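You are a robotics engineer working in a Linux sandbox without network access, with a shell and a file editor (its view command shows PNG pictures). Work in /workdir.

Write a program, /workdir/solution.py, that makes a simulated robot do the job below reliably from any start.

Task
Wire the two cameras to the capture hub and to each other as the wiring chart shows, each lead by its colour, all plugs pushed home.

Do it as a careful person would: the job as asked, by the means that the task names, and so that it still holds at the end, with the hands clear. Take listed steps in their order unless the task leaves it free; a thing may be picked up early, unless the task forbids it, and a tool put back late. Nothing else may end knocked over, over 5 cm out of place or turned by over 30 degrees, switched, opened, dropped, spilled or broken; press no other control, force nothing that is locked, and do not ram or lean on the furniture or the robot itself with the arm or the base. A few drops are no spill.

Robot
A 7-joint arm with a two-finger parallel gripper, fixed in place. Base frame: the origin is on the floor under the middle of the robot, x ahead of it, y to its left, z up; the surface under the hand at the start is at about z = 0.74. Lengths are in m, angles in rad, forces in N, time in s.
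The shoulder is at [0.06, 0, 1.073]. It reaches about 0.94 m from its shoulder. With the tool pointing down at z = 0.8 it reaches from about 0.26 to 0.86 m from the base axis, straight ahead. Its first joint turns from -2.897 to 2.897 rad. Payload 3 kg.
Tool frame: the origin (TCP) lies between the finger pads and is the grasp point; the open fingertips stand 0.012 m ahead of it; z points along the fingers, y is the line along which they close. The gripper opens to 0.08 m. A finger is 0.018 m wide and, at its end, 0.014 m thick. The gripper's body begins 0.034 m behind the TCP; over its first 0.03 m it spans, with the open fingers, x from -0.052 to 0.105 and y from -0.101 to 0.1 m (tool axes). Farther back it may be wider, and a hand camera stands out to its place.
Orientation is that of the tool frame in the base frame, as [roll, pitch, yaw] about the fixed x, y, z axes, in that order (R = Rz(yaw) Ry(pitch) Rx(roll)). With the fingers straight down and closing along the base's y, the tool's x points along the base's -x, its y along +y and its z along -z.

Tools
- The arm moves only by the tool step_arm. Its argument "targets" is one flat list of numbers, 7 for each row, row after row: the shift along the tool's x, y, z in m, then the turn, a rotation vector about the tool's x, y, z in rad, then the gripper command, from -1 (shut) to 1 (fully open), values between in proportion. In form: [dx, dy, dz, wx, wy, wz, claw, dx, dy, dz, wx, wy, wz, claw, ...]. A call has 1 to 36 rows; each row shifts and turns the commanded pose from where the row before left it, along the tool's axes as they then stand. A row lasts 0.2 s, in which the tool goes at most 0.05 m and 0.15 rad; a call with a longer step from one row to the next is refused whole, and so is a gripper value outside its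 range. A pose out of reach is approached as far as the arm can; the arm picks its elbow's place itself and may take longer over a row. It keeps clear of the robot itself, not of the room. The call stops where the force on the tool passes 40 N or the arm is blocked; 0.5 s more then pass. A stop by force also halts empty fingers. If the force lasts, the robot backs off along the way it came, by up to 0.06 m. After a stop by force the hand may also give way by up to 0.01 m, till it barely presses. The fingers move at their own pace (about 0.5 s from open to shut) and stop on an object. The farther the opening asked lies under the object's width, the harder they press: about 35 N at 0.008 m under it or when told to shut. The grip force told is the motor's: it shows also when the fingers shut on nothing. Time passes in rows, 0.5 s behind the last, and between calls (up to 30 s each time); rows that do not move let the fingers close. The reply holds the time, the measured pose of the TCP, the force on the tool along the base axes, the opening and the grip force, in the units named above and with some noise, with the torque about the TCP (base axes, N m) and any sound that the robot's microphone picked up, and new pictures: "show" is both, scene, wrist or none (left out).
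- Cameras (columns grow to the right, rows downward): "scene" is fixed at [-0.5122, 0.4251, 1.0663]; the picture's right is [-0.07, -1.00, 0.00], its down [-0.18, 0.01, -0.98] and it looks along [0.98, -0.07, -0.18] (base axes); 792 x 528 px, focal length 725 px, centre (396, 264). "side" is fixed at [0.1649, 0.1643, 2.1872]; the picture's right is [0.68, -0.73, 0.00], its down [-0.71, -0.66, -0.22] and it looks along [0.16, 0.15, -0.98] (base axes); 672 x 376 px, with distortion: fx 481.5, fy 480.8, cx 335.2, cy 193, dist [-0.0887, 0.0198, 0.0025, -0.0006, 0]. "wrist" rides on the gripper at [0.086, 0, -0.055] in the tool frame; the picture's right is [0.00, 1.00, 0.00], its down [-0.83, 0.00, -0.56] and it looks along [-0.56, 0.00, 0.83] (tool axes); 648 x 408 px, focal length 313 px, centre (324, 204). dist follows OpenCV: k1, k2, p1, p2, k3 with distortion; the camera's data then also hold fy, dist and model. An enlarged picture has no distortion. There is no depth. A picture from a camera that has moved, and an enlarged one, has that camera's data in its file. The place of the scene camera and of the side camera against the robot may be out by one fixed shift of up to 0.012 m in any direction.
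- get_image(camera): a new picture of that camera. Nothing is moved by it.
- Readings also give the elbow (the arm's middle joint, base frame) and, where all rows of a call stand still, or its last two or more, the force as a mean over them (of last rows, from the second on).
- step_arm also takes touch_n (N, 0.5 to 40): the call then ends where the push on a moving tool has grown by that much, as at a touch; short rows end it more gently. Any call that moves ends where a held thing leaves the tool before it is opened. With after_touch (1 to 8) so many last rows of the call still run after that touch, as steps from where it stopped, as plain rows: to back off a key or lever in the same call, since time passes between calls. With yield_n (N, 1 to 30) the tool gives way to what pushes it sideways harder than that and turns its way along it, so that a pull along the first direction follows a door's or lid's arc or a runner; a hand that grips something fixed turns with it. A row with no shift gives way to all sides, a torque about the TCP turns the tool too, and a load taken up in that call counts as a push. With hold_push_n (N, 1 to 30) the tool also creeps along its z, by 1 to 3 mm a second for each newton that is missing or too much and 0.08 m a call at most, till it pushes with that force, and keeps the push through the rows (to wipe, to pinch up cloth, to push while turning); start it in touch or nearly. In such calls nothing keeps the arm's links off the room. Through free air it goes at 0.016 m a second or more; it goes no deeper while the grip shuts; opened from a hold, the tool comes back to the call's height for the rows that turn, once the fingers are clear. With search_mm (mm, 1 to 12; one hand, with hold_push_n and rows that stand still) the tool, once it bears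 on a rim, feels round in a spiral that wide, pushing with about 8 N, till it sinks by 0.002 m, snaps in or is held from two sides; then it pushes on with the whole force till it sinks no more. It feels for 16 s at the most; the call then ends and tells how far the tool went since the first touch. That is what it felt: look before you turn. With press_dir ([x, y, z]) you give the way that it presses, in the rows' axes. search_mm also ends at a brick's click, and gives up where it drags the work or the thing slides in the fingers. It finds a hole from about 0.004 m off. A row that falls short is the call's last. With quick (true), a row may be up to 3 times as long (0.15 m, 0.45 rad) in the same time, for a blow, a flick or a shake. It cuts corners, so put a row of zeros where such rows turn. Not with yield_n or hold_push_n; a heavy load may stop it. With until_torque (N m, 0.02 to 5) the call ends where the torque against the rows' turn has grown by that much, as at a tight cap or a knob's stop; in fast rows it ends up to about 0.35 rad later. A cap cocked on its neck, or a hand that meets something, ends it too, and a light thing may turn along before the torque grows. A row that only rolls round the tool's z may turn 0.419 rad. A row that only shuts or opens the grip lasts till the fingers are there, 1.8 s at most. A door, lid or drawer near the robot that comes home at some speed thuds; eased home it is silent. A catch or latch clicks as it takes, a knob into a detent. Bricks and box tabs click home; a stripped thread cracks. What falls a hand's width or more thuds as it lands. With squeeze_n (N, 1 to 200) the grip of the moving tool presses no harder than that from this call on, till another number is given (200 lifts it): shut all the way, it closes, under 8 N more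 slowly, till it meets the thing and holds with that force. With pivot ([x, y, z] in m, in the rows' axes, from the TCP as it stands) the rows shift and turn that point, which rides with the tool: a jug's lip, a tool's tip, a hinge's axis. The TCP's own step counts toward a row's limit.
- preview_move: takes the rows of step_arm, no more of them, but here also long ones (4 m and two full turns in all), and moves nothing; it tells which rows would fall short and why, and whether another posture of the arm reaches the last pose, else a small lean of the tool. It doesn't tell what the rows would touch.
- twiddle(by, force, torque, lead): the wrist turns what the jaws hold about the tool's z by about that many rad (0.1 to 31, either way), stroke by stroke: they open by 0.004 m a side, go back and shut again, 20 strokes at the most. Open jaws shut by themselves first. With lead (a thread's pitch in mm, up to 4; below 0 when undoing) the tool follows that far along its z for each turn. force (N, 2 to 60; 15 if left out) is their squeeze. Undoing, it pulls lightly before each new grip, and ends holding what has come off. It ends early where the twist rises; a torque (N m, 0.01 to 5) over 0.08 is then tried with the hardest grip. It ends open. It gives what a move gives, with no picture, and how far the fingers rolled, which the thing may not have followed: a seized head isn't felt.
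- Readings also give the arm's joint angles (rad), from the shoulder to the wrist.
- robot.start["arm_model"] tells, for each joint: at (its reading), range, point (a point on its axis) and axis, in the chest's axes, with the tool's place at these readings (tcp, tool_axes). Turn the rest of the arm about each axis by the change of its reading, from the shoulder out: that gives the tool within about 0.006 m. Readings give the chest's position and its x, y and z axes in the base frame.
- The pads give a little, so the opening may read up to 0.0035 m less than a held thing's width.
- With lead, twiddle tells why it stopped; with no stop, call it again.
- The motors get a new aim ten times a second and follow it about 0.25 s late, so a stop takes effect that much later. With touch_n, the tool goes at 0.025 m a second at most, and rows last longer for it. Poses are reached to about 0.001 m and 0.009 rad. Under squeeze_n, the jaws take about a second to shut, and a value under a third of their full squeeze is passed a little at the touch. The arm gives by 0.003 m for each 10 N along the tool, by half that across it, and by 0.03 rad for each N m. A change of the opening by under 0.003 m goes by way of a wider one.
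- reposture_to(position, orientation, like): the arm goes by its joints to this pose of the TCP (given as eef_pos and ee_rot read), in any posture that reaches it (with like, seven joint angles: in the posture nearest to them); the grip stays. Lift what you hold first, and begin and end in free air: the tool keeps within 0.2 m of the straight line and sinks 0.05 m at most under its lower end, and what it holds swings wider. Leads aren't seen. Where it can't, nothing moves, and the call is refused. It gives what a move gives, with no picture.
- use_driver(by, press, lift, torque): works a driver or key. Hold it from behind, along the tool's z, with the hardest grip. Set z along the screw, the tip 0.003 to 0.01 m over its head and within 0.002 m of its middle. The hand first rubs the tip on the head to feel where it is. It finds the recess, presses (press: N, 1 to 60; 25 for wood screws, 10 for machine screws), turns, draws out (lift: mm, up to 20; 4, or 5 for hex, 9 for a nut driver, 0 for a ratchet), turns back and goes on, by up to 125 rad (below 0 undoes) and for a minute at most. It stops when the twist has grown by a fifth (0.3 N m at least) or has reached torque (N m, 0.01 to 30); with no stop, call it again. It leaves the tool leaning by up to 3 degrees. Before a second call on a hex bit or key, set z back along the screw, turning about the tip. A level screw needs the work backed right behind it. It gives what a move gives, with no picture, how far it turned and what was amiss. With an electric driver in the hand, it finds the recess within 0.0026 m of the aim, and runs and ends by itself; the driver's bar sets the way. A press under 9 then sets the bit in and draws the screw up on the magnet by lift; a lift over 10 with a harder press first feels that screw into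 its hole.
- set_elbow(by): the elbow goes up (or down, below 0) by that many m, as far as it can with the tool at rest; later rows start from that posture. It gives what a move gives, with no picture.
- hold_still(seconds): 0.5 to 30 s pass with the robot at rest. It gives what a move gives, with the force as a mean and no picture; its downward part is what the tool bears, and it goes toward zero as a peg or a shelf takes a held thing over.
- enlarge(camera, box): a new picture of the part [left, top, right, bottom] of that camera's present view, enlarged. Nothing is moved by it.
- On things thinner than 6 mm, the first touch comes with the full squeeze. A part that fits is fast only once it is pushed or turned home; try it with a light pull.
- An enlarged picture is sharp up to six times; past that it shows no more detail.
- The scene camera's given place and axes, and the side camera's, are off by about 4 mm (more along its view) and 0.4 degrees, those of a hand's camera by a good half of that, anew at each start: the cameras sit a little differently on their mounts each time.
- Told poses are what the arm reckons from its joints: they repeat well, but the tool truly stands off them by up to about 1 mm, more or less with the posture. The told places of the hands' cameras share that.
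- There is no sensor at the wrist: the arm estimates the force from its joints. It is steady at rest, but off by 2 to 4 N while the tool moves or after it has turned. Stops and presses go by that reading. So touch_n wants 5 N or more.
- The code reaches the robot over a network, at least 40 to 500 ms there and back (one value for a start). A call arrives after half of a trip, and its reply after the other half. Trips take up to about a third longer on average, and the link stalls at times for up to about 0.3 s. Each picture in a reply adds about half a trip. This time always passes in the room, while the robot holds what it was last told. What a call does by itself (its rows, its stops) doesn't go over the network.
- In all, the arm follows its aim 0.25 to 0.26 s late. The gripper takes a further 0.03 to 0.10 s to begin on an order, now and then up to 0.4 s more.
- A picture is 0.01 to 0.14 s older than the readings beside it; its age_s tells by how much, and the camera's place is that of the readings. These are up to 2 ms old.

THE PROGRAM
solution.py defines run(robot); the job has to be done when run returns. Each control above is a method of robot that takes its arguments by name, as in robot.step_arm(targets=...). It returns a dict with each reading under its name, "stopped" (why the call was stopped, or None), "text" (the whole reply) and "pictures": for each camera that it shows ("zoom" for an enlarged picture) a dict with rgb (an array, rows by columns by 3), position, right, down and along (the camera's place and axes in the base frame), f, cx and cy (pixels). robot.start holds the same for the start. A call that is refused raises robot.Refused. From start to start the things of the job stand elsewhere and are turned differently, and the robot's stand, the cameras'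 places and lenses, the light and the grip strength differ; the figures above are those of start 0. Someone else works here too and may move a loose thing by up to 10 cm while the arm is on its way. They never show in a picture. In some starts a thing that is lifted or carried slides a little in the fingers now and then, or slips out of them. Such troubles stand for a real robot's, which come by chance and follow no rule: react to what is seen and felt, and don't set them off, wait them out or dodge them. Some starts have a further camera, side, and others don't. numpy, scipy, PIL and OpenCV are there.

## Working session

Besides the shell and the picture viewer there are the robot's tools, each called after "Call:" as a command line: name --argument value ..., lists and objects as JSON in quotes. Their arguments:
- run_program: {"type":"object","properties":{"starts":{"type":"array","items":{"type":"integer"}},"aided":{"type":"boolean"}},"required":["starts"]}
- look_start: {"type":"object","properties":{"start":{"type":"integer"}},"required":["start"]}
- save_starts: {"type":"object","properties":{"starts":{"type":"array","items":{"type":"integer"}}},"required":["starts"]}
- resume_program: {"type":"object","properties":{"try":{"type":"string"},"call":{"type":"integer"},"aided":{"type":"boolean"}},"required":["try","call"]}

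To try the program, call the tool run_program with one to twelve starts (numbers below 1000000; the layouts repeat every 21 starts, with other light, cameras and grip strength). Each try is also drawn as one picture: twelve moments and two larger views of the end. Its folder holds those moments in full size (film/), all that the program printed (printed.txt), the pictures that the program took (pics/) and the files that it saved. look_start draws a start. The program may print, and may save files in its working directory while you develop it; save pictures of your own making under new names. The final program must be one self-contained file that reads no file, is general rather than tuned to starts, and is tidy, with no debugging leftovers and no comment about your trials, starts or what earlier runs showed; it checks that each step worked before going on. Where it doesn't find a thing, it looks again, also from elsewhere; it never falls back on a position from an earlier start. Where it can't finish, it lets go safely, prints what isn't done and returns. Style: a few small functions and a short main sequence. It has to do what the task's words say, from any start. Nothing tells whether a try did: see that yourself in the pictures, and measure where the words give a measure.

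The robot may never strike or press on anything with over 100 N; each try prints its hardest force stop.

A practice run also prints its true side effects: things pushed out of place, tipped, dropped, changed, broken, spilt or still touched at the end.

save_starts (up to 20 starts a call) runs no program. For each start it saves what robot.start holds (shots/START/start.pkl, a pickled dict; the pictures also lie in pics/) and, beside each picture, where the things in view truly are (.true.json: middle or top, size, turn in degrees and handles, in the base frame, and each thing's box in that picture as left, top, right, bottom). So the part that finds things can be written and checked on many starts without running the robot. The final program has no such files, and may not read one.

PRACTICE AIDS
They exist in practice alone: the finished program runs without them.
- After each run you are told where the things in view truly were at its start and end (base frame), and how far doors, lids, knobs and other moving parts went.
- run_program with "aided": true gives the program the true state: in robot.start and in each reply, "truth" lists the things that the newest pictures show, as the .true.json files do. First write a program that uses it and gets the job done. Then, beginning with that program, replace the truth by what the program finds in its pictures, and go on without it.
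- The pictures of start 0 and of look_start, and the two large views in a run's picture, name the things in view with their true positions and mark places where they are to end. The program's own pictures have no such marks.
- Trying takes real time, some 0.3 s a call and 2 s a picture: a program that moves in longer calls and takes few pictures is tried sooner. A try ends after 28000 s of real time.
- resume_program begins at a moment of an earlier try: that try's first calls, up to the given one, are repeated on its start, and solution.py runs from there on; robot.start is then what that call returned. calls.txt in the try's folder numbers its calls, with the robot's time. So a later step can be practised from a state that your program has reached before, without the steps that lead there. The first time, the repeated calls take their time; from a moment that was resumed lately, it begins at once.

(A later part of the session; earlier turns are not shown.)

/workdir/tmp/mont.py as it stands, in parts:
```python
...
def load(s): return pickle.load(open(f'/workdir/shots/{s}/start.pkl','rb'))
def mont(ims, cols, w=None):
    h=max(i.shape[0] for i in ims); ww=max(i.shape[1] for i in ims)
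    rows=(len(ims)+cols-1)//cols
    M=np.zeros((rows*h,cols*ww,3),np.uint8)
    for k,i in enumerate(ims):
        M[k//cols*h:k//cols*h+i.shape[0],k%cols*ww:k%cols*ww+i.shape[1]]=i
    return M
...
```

View /workdir/tmp/b.png

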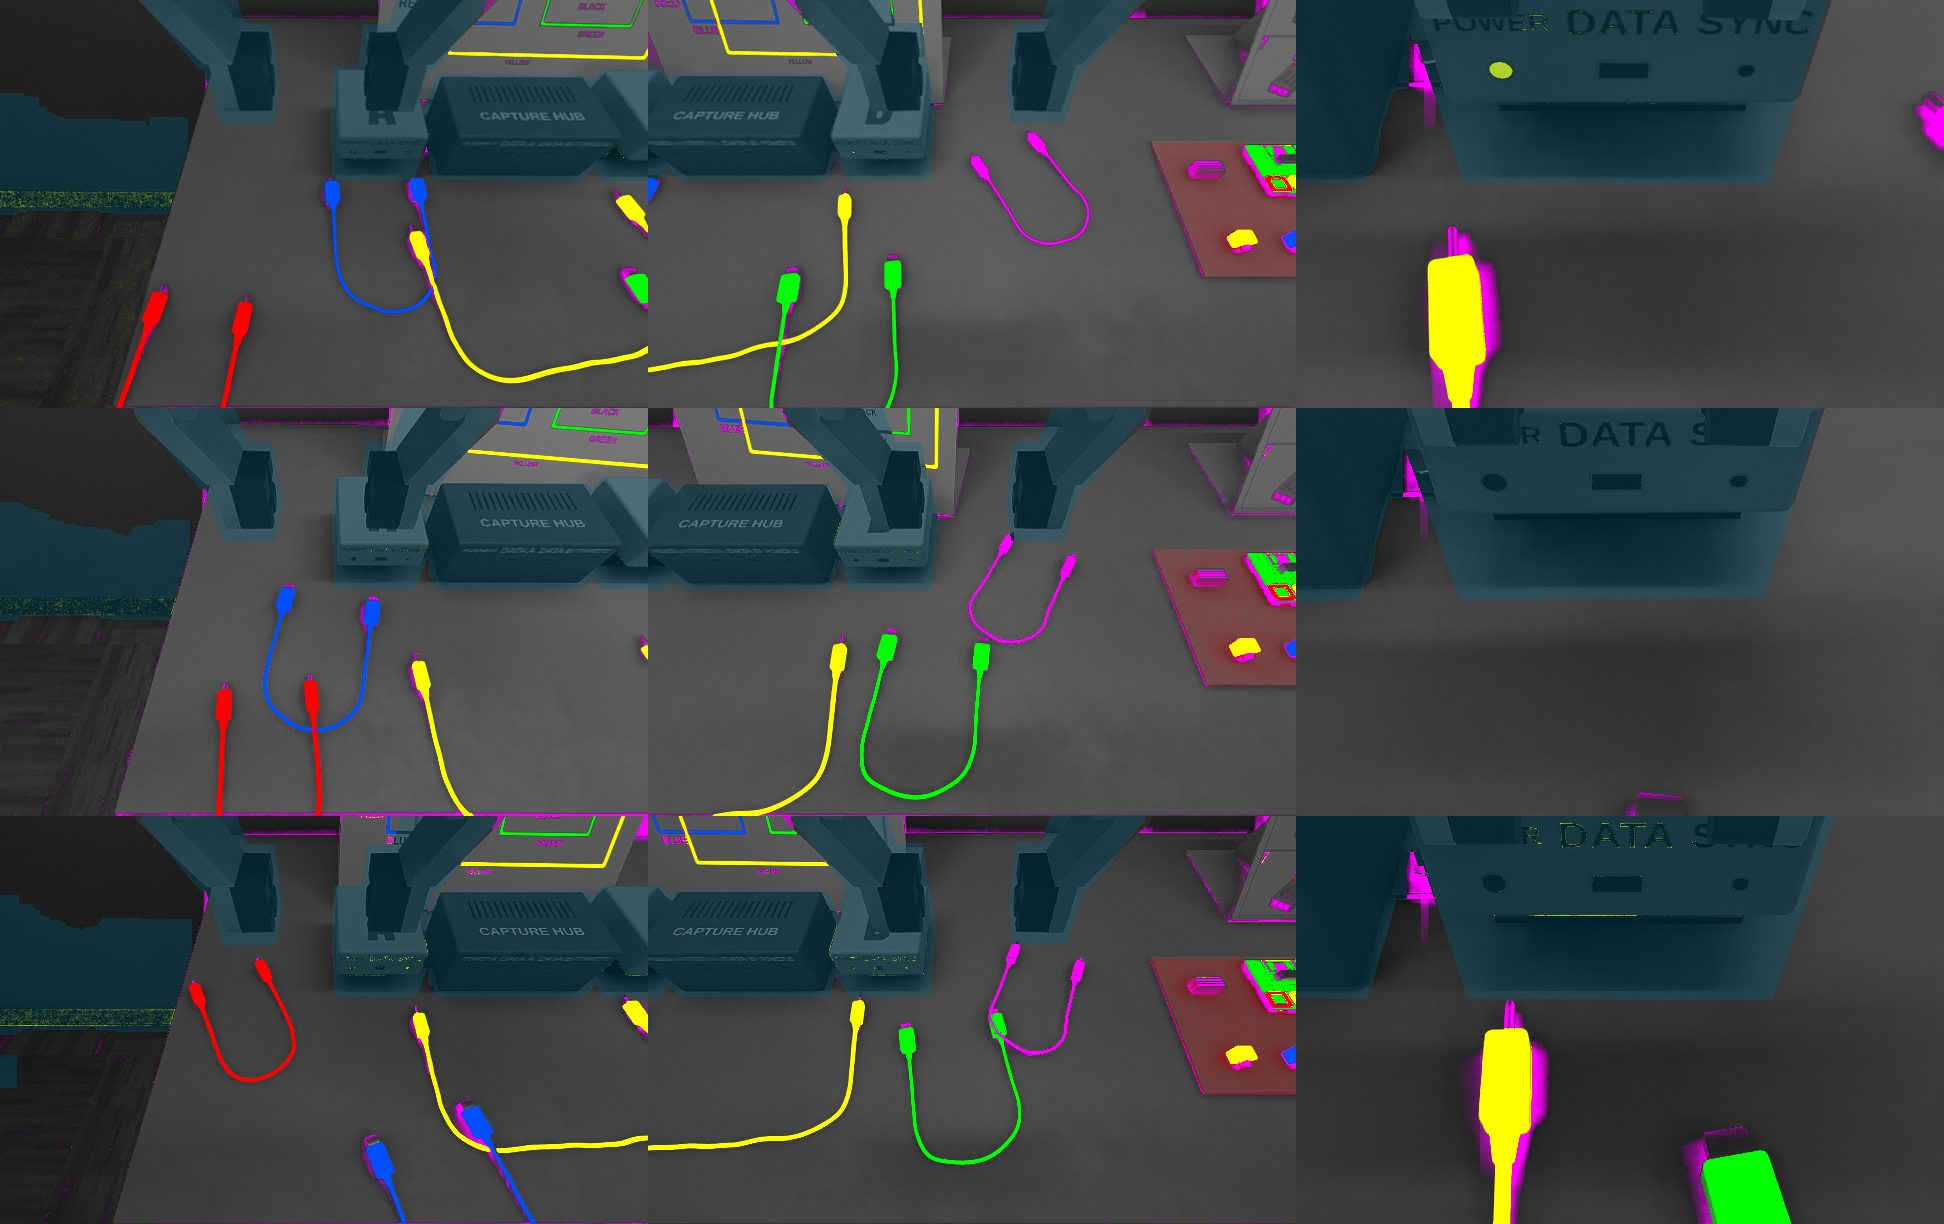

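View /workdir/tmp/a.png

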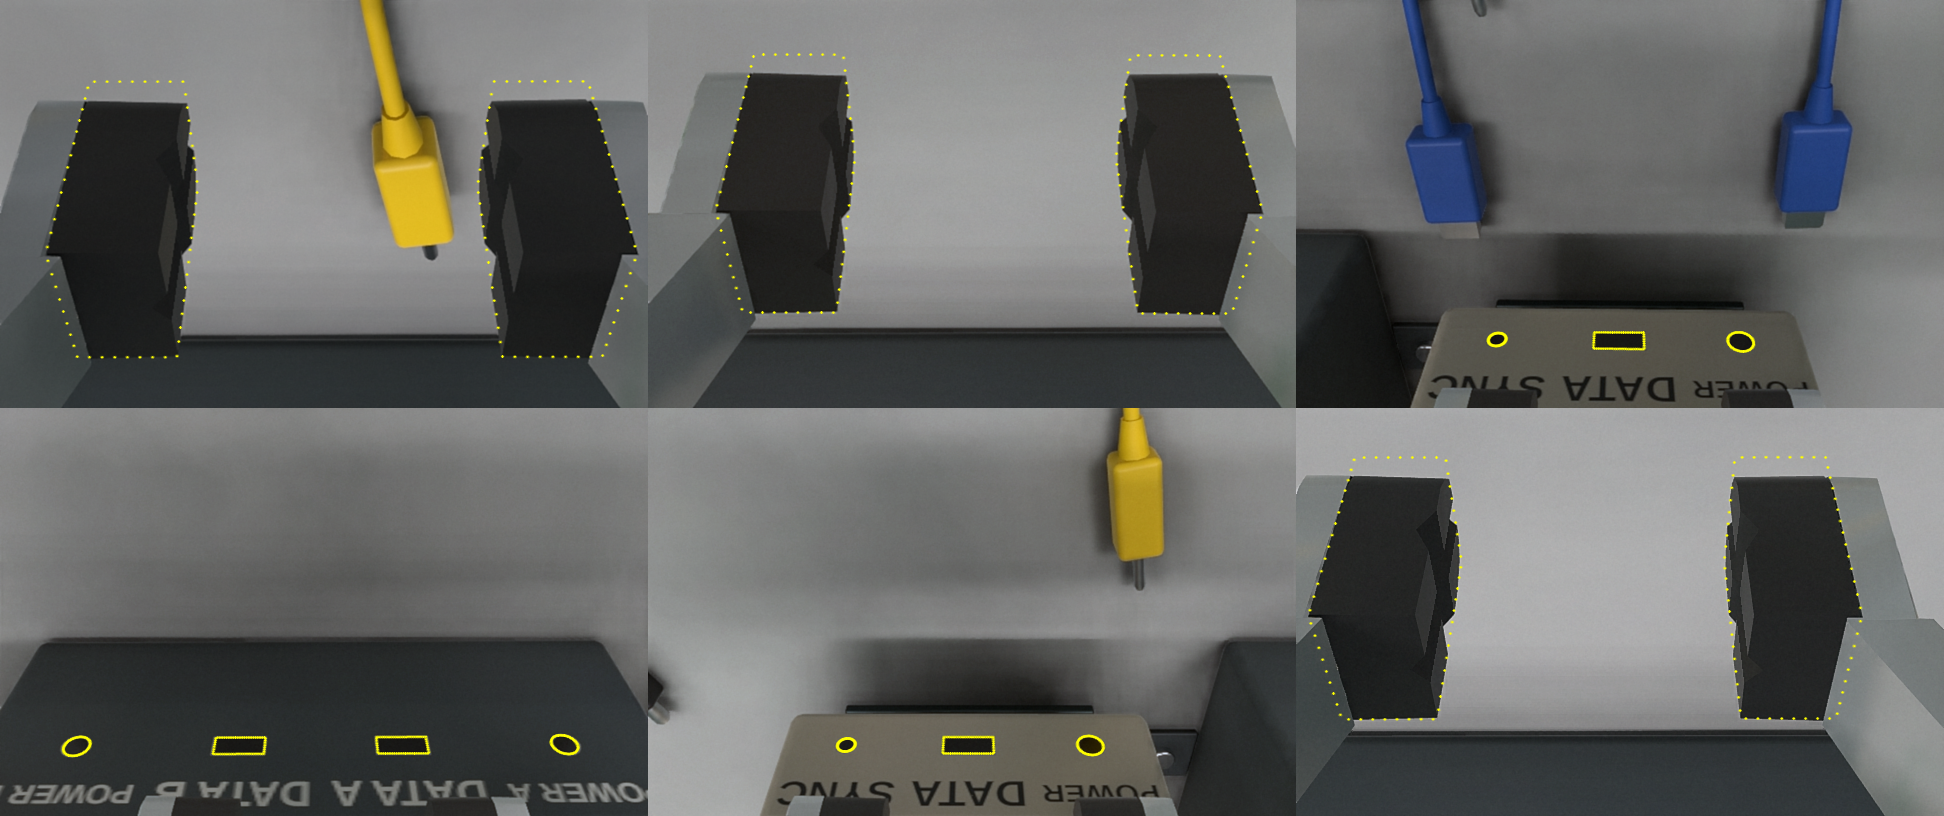

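View /workdir/start0/pics/000_scene.png

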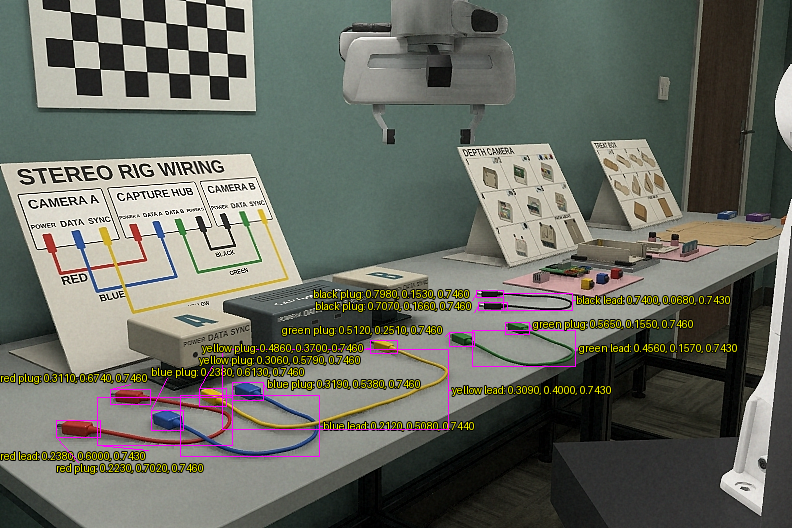

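```bash
cd /workdir && cat tmp/mont.py && python -c "
import pickle,numpy as np,cv2,sys
sys.path.insert(0,'tmp')
from mont import *
for s in (0,1,2,3,9,13):
    d=load(s); print(s,d['eef_pos'],d['ee_rot'],[k for k in d if 'joint' in k],d.get('joint angles'))
m=d['arm_model']; print(type(m)); print(m)
print(d.keys())
ims=[]
for s in (1,3,4,7):
    D=pickle.load(open(f'runs/007_start{s}/data.pkl','rb')); ims.append(D['first']['rgb'][::-1,::-1,::-1])
cv2.imwrite('tmp/a.png',mont(ims,2))
"
```

```text
import pickle, numpy as np, cv2, sys
def load(s): return pickle.load(open(f'/workdir/shots/{s}/start.pkl','rb'))
def mont(ims, cols, w=None):
    h=max(i.shape[0] for i in ims); ww=max(i.shape[1] for i in ims)
    rows=(len(ims)+cols-1)//cols
    M=np.zeros((rows*h,cols*ww,3),np.uint8)
    for k,i in enumerate(ims):
        M[k//cols*h:k//cols*h+i.shape[0],k%cols*ww:k%cols*ww+i.shape[1]]=i
    return M
if __name__=='__main__':
    cam=sys.argv[1]; ss=[int(a) for a in sys.argv[4:]]
    ims=[]
    for s in ss:
        d=load(s)
        if cam in d['pictures']:
            im=d['pictures'][cam]['rgb'][...,::-1].copy()
            cv2.putText(im,str(s),(5,25),0,0.9,(0,255,255),2); ims.append(im)
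    cv2.imwrite(sys.argv[2],mont(ims,int(sys.argv[3])))
0 [0.3631, 0.3219, 1.0459] [3.141, 0.002, 3.14] ['joint angles'] [0.81, -0.286, 0.005, 2.452, 0.002, 0.976, 0.817]
1 [0.433, 0.2205, 1.0091] [3.141, 0.0, -3.14] ['joint angles'] [0.52, -0.262, 0.014, 2.531, 0.005, 0.873, 0.529]
2 [-0.0034, 0.4451, 1.0653] [3.141, 0.0, 3.142] ['joint angles'] [0.86, -0.414, 0.794, 2.386, 0.33, 1.079, 1.449]
3 [0.203, 0.3666, 1.1171] [-3.141, 0.0, -3.141] ['joint angles'] [1.189, -0.51, 0.009, 2.457, 0.005, 1.192, 1.194]
9 [-0.0235, 0.4664, 1.0112] [3.141, 0.0, 3.141] ['joint angles'] [0.679, -0.286, 1.045, 2.391, 0.312, 0.922, 1.515]
13 [0.4623, 0.0386, 1.0679] [-3.141, 0.0, -3.142] ['joint angles'] [0.079, -0.435, 0.016, 2.525, 0.009, 1.049, 0.089]
<class 'dict'>
{'at': [0.07871, -0.43406, 0.01606, 2.52602, 0.00785, 1.04929, 0.08936], 'range': [[-2.86234, 2.86234], [-1.72788, 1.72788], [-2.86234, 2.86234], [0.10472, 3.03687], [-2.86234, 2.86234], [-0.57596, 3.12414], [-3.64774, 2.07694]], 'point': [[0.06, 0.0, 0.0], [0.06, 0.0, 0.0], [-0.0725, -0.0104, 0.2867], [0.002, -0.0032, 0.3214], [0.3746, 0.0308, 0.2017], [0.3746, 0.0308, 0.2017], [0.4623, 0.0387, 0.0948]], 'axis': [[0.0, 0.0, 1.0], [-0.0786, 0.9969, 0.0], [-0.4192, -0.033, 0.9073], [-0.0931, 0.9956, -0.0068], [0.8638, 0.0774, -0.4979], [-0.0892, 0.996, 0.0001], [0.0004, 0.0001, -1.0]], 'slides': [False, False, False, False, False, False, False], 'tcp': [0.4623, 0.0387, -0.0052], 'tool_axes': [[-1.0, 0.0, -0.0004], [0.0, 1.0, 0.0001], [0.0004, 0.0001, -1.0]]}
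dict_keys(['stopped', 'text', 't', 'eef_pos', 'ee_rot', 'wrist_force', 'torque', 'width', 'grasp_force', 'joint angles', 'elbow', 'chest position', 'chest axes', 'pictures', 'arm_model'])
```

View /workdir/tmp/a.png

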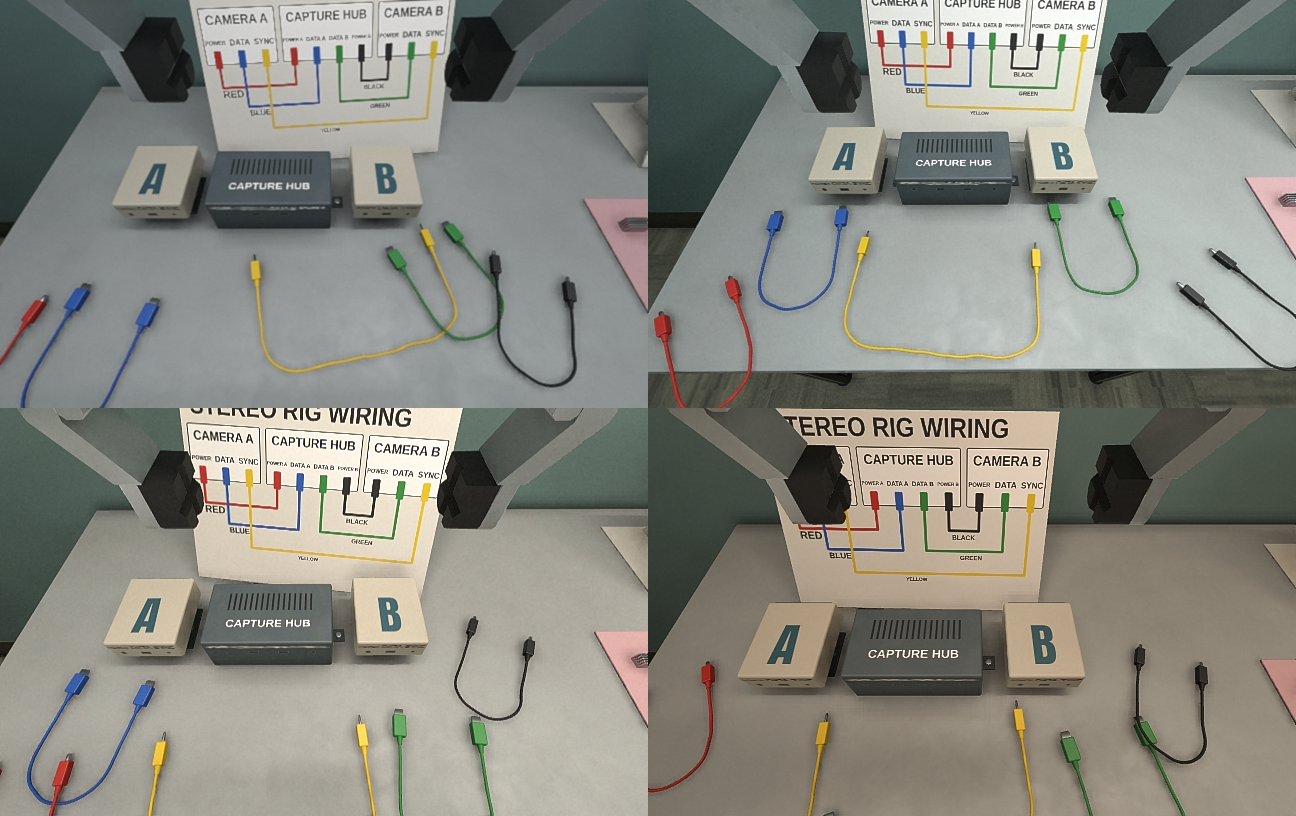

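```bash
cd /workdir && df -h . | tail -1 && ls runs/008_start0 runs/008_start0/pics runs/008_start0/film && head -c 700 runs/008_start0/calls.txt && cat runs/008_start0/pics/$(ls runs/008_start0/pics | grep json | head -1) | head -c 800; echo; tail -c 2500 runs/008_start0/printed.txt
```

```text
/dev/vda        252G  1.8G   80G   3% /
runs/008_start0:
calls.txt
film
film.png
log.pkl
pics
printed.txt
solution.py

runs/008_start0/film:
00_0s.png
01_6s.png
02_12s.png
03_17s.png
04_23s.png
05_30s.png
06_30s.png
07_39s.png
08_45s.png
09_50s.png
10_55s.png
11_59s.png

runs/008_start0/pics:
000_scene.json
000_scene.png
000_side.json
000_side.png
000_wrist.json
000_wrist.png
022_zoom.json
022_zoom.png
024_zoom.json
024_zoom.png
031_zoom.json
031_zoom.png
034_wrist.json
034_wrist.png
042_zoom.json
042_zoom.png
048_zoom.json
048_zoom.png
1 1.5 s step_arm
2 3.6 s step_arm
3 6.0 s step_arm
4 7.9 s step_arm
5 9.6 s step_arm
6 11.6 s step_arm
7 13.1 s step_arm
8 14.2 s step_arm
9 15.2 s step_arm
10 16.3 s step_arm
11 17.4 s step_arm
12 18.4 s step_arm
13 19.6 s step_arm
14 20.6 s step_arm
15 21.7 s step_arm
16 22.7 s step_arm
17 23.8 s step_arm
18 24.2 s enlarge
19 26.5 s step_arm
20 26.8 s enlarge
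21 29.5 s step_arm
22 31.4 s step_arm
23 32.6 s step_arm
24 39.2 s step_arm
25 39.6 s enlarge
26 41.4 s step_arm
27 42.7 s step_arm
28 43.1 s get_image
29 44.7 s step_arm
30 46.7 s step_arm
31 48.6 s step_arm
32 50.3 s step_arm
33 51.3 s step_arm
34 51.6 s enlarge
35 54.1 s step_arm
36 55.3 s step_arm
37 57.0 s step_arm
38 58.5 s step{"position": [-0.5122, 0.4251, 1.0663], "right": [-0.0675, -0.9977, 0.0], "down": [-0.1838, 0.0124, -0.9829], "along": [0.9806, -0.0663, -0.1842], "f": 725.3, "cx": 396.0, "cy": 264.0, "age_s": 0.044}
.   0.6] []
l+.5 18.4 [-1.9  0.1  0.3] [-0.22  0.08 -0.07] [-0.   2.   0.5] []
l+.5 19.6 [-2.3  1.2  0.2] [-0.11  0.08 -0.07] [0.4 1.4 0. ] []
l+.5 20.6 [-2.3  1.1  0.2] [-0.22  0.08 -0.07] [0.6 1.6 0. ] []
l-.5 21.7 [-2.3  1.1  0.2] [-0.22  0.08 -0.07] [ 0.7  1.8 -0.1] []
l-.5 22.7 [-2.3  1.1  0.2] [-0.22  0.08 -0.07] [ 0.8  1.9 -0.1] []
l-.5 23.8 [-2.3 -0.5 -0.1] [-0.22  0.08 -0.07] [1.1 2.8 0. ] []
    {'name': 'yellow plug', 'centre': [0.3, 0.563, 0.747], 'yaw': 4.0, 'tilt': 85, 'foot_top_z': [0.739, 0.755]}
    {'name': 'yellow plug', 'centre': [0.607, 0.277, 0.789], 'yaw': -45.0, 'tilt': 90, 'foot_top_z': [0.783, 0.795]}
push30 26.5 [ 3.7 -0.1  1.2] [-0.35  0.48 -0.12] [-1.1 -0.9  1.6] []
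    {'name': 'yellow plug', 'centre': [0.3, 0.563, 0.747], 'yaw': 4.0, 'tilt': 85, 'foot_top_z': [0.739, 0.755]}
    {'name': 'yellow plug', 'centre': [0.611, 0.281, 0.79], 'yaw': -45.0, 'tilt': 90, 'foot_top_z': [0.784, 0.796]}
pull5 29.5 [-22.    0.1  -0.2] [-0.33  0.31 -0.07] [0.4 1.1 1.5] []
out 31.4 [-5.9  0.  -0.3] [0.17 0.03 0.38] [-1.8  0.4  1.3] []
off 32.6 [-1.2  2.6 -0.8] [ 0.07  0.03 -0.12] [-1.7 -0.   2.2] []
search 39.2 [15.3 -0.2  1.4] [ 0.09  1.11 -0.01] [-2.4 -0.   0.9] ['the tool went since the first touch: [0.0115, 0.0079, 0.0025]', 'heard: snap', 'stopped in row 2: it sank and bears again, or is held from two sides; the commanded pose is now the measured one']
    {'name': 'yellow plug', 'centre': [0.3, 0.562, 0.747], 'yaw': 4.0, 'tilt': 85, 'foot_top_z': [0.739, 0.755]}
    {'name': 'yellow plug', 'centre': [0.619, 0.289, 0.79], 'yaw': -45.0, 'tilt': 90, 'foot_top_z': [0.784, 0.796]}
    {'name': 'yellow plug', 'centre': [0.3, 0.562, 0.747], 'yaw': 4.0, 'tilt': 85, 'foot_top_z': [0.739, 0.755]}
    {'name': 'yellow plug', 'centre': [0.619, 0.289, 0.79], 'yaw': -45.0, 'tilt': 90, 'foot_top_z': [0.784, 0.796]}
claw 0 0.0023 34.9 [-0.4, 0.2, 2.9] [0.6997, 0.117, 0.7528] ['mean force: [-0.24, 0.16, 3.06]']
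    {'name': 'black plug', 'centre': [0.706, 0.165, 0.771], 'yaw': -9.0, 'tilt': 80, 'foot_top_z': [0.759, 0.782]}
    {'name': 'black plug', 'centre': [0.798, 0.153, 0.746], 'yaw': -8.0, 'tilt': 90, 'foot_top_z': [0.74, 0.752]}
claw 0.02 0.0204 0.0 [0.0, 2.2, 2.7] [0.6603, 0.087, 0.7528] ['mean force: [0.01, 2.23, 2.78]']
    {'name': 'black plug', 'centre': [0.7, 0.121, 0.746], 'yaw': -50.0, 'tilt': 90, 'foot_top_z': [0.74, 0.752]}
    {'name': 'black plug', 'centre': [0.766, 0.126, 0.746], 'yaw': -28.0, 'tilt': 90, 'foot_top_z': [0.74, 0.752]}
```

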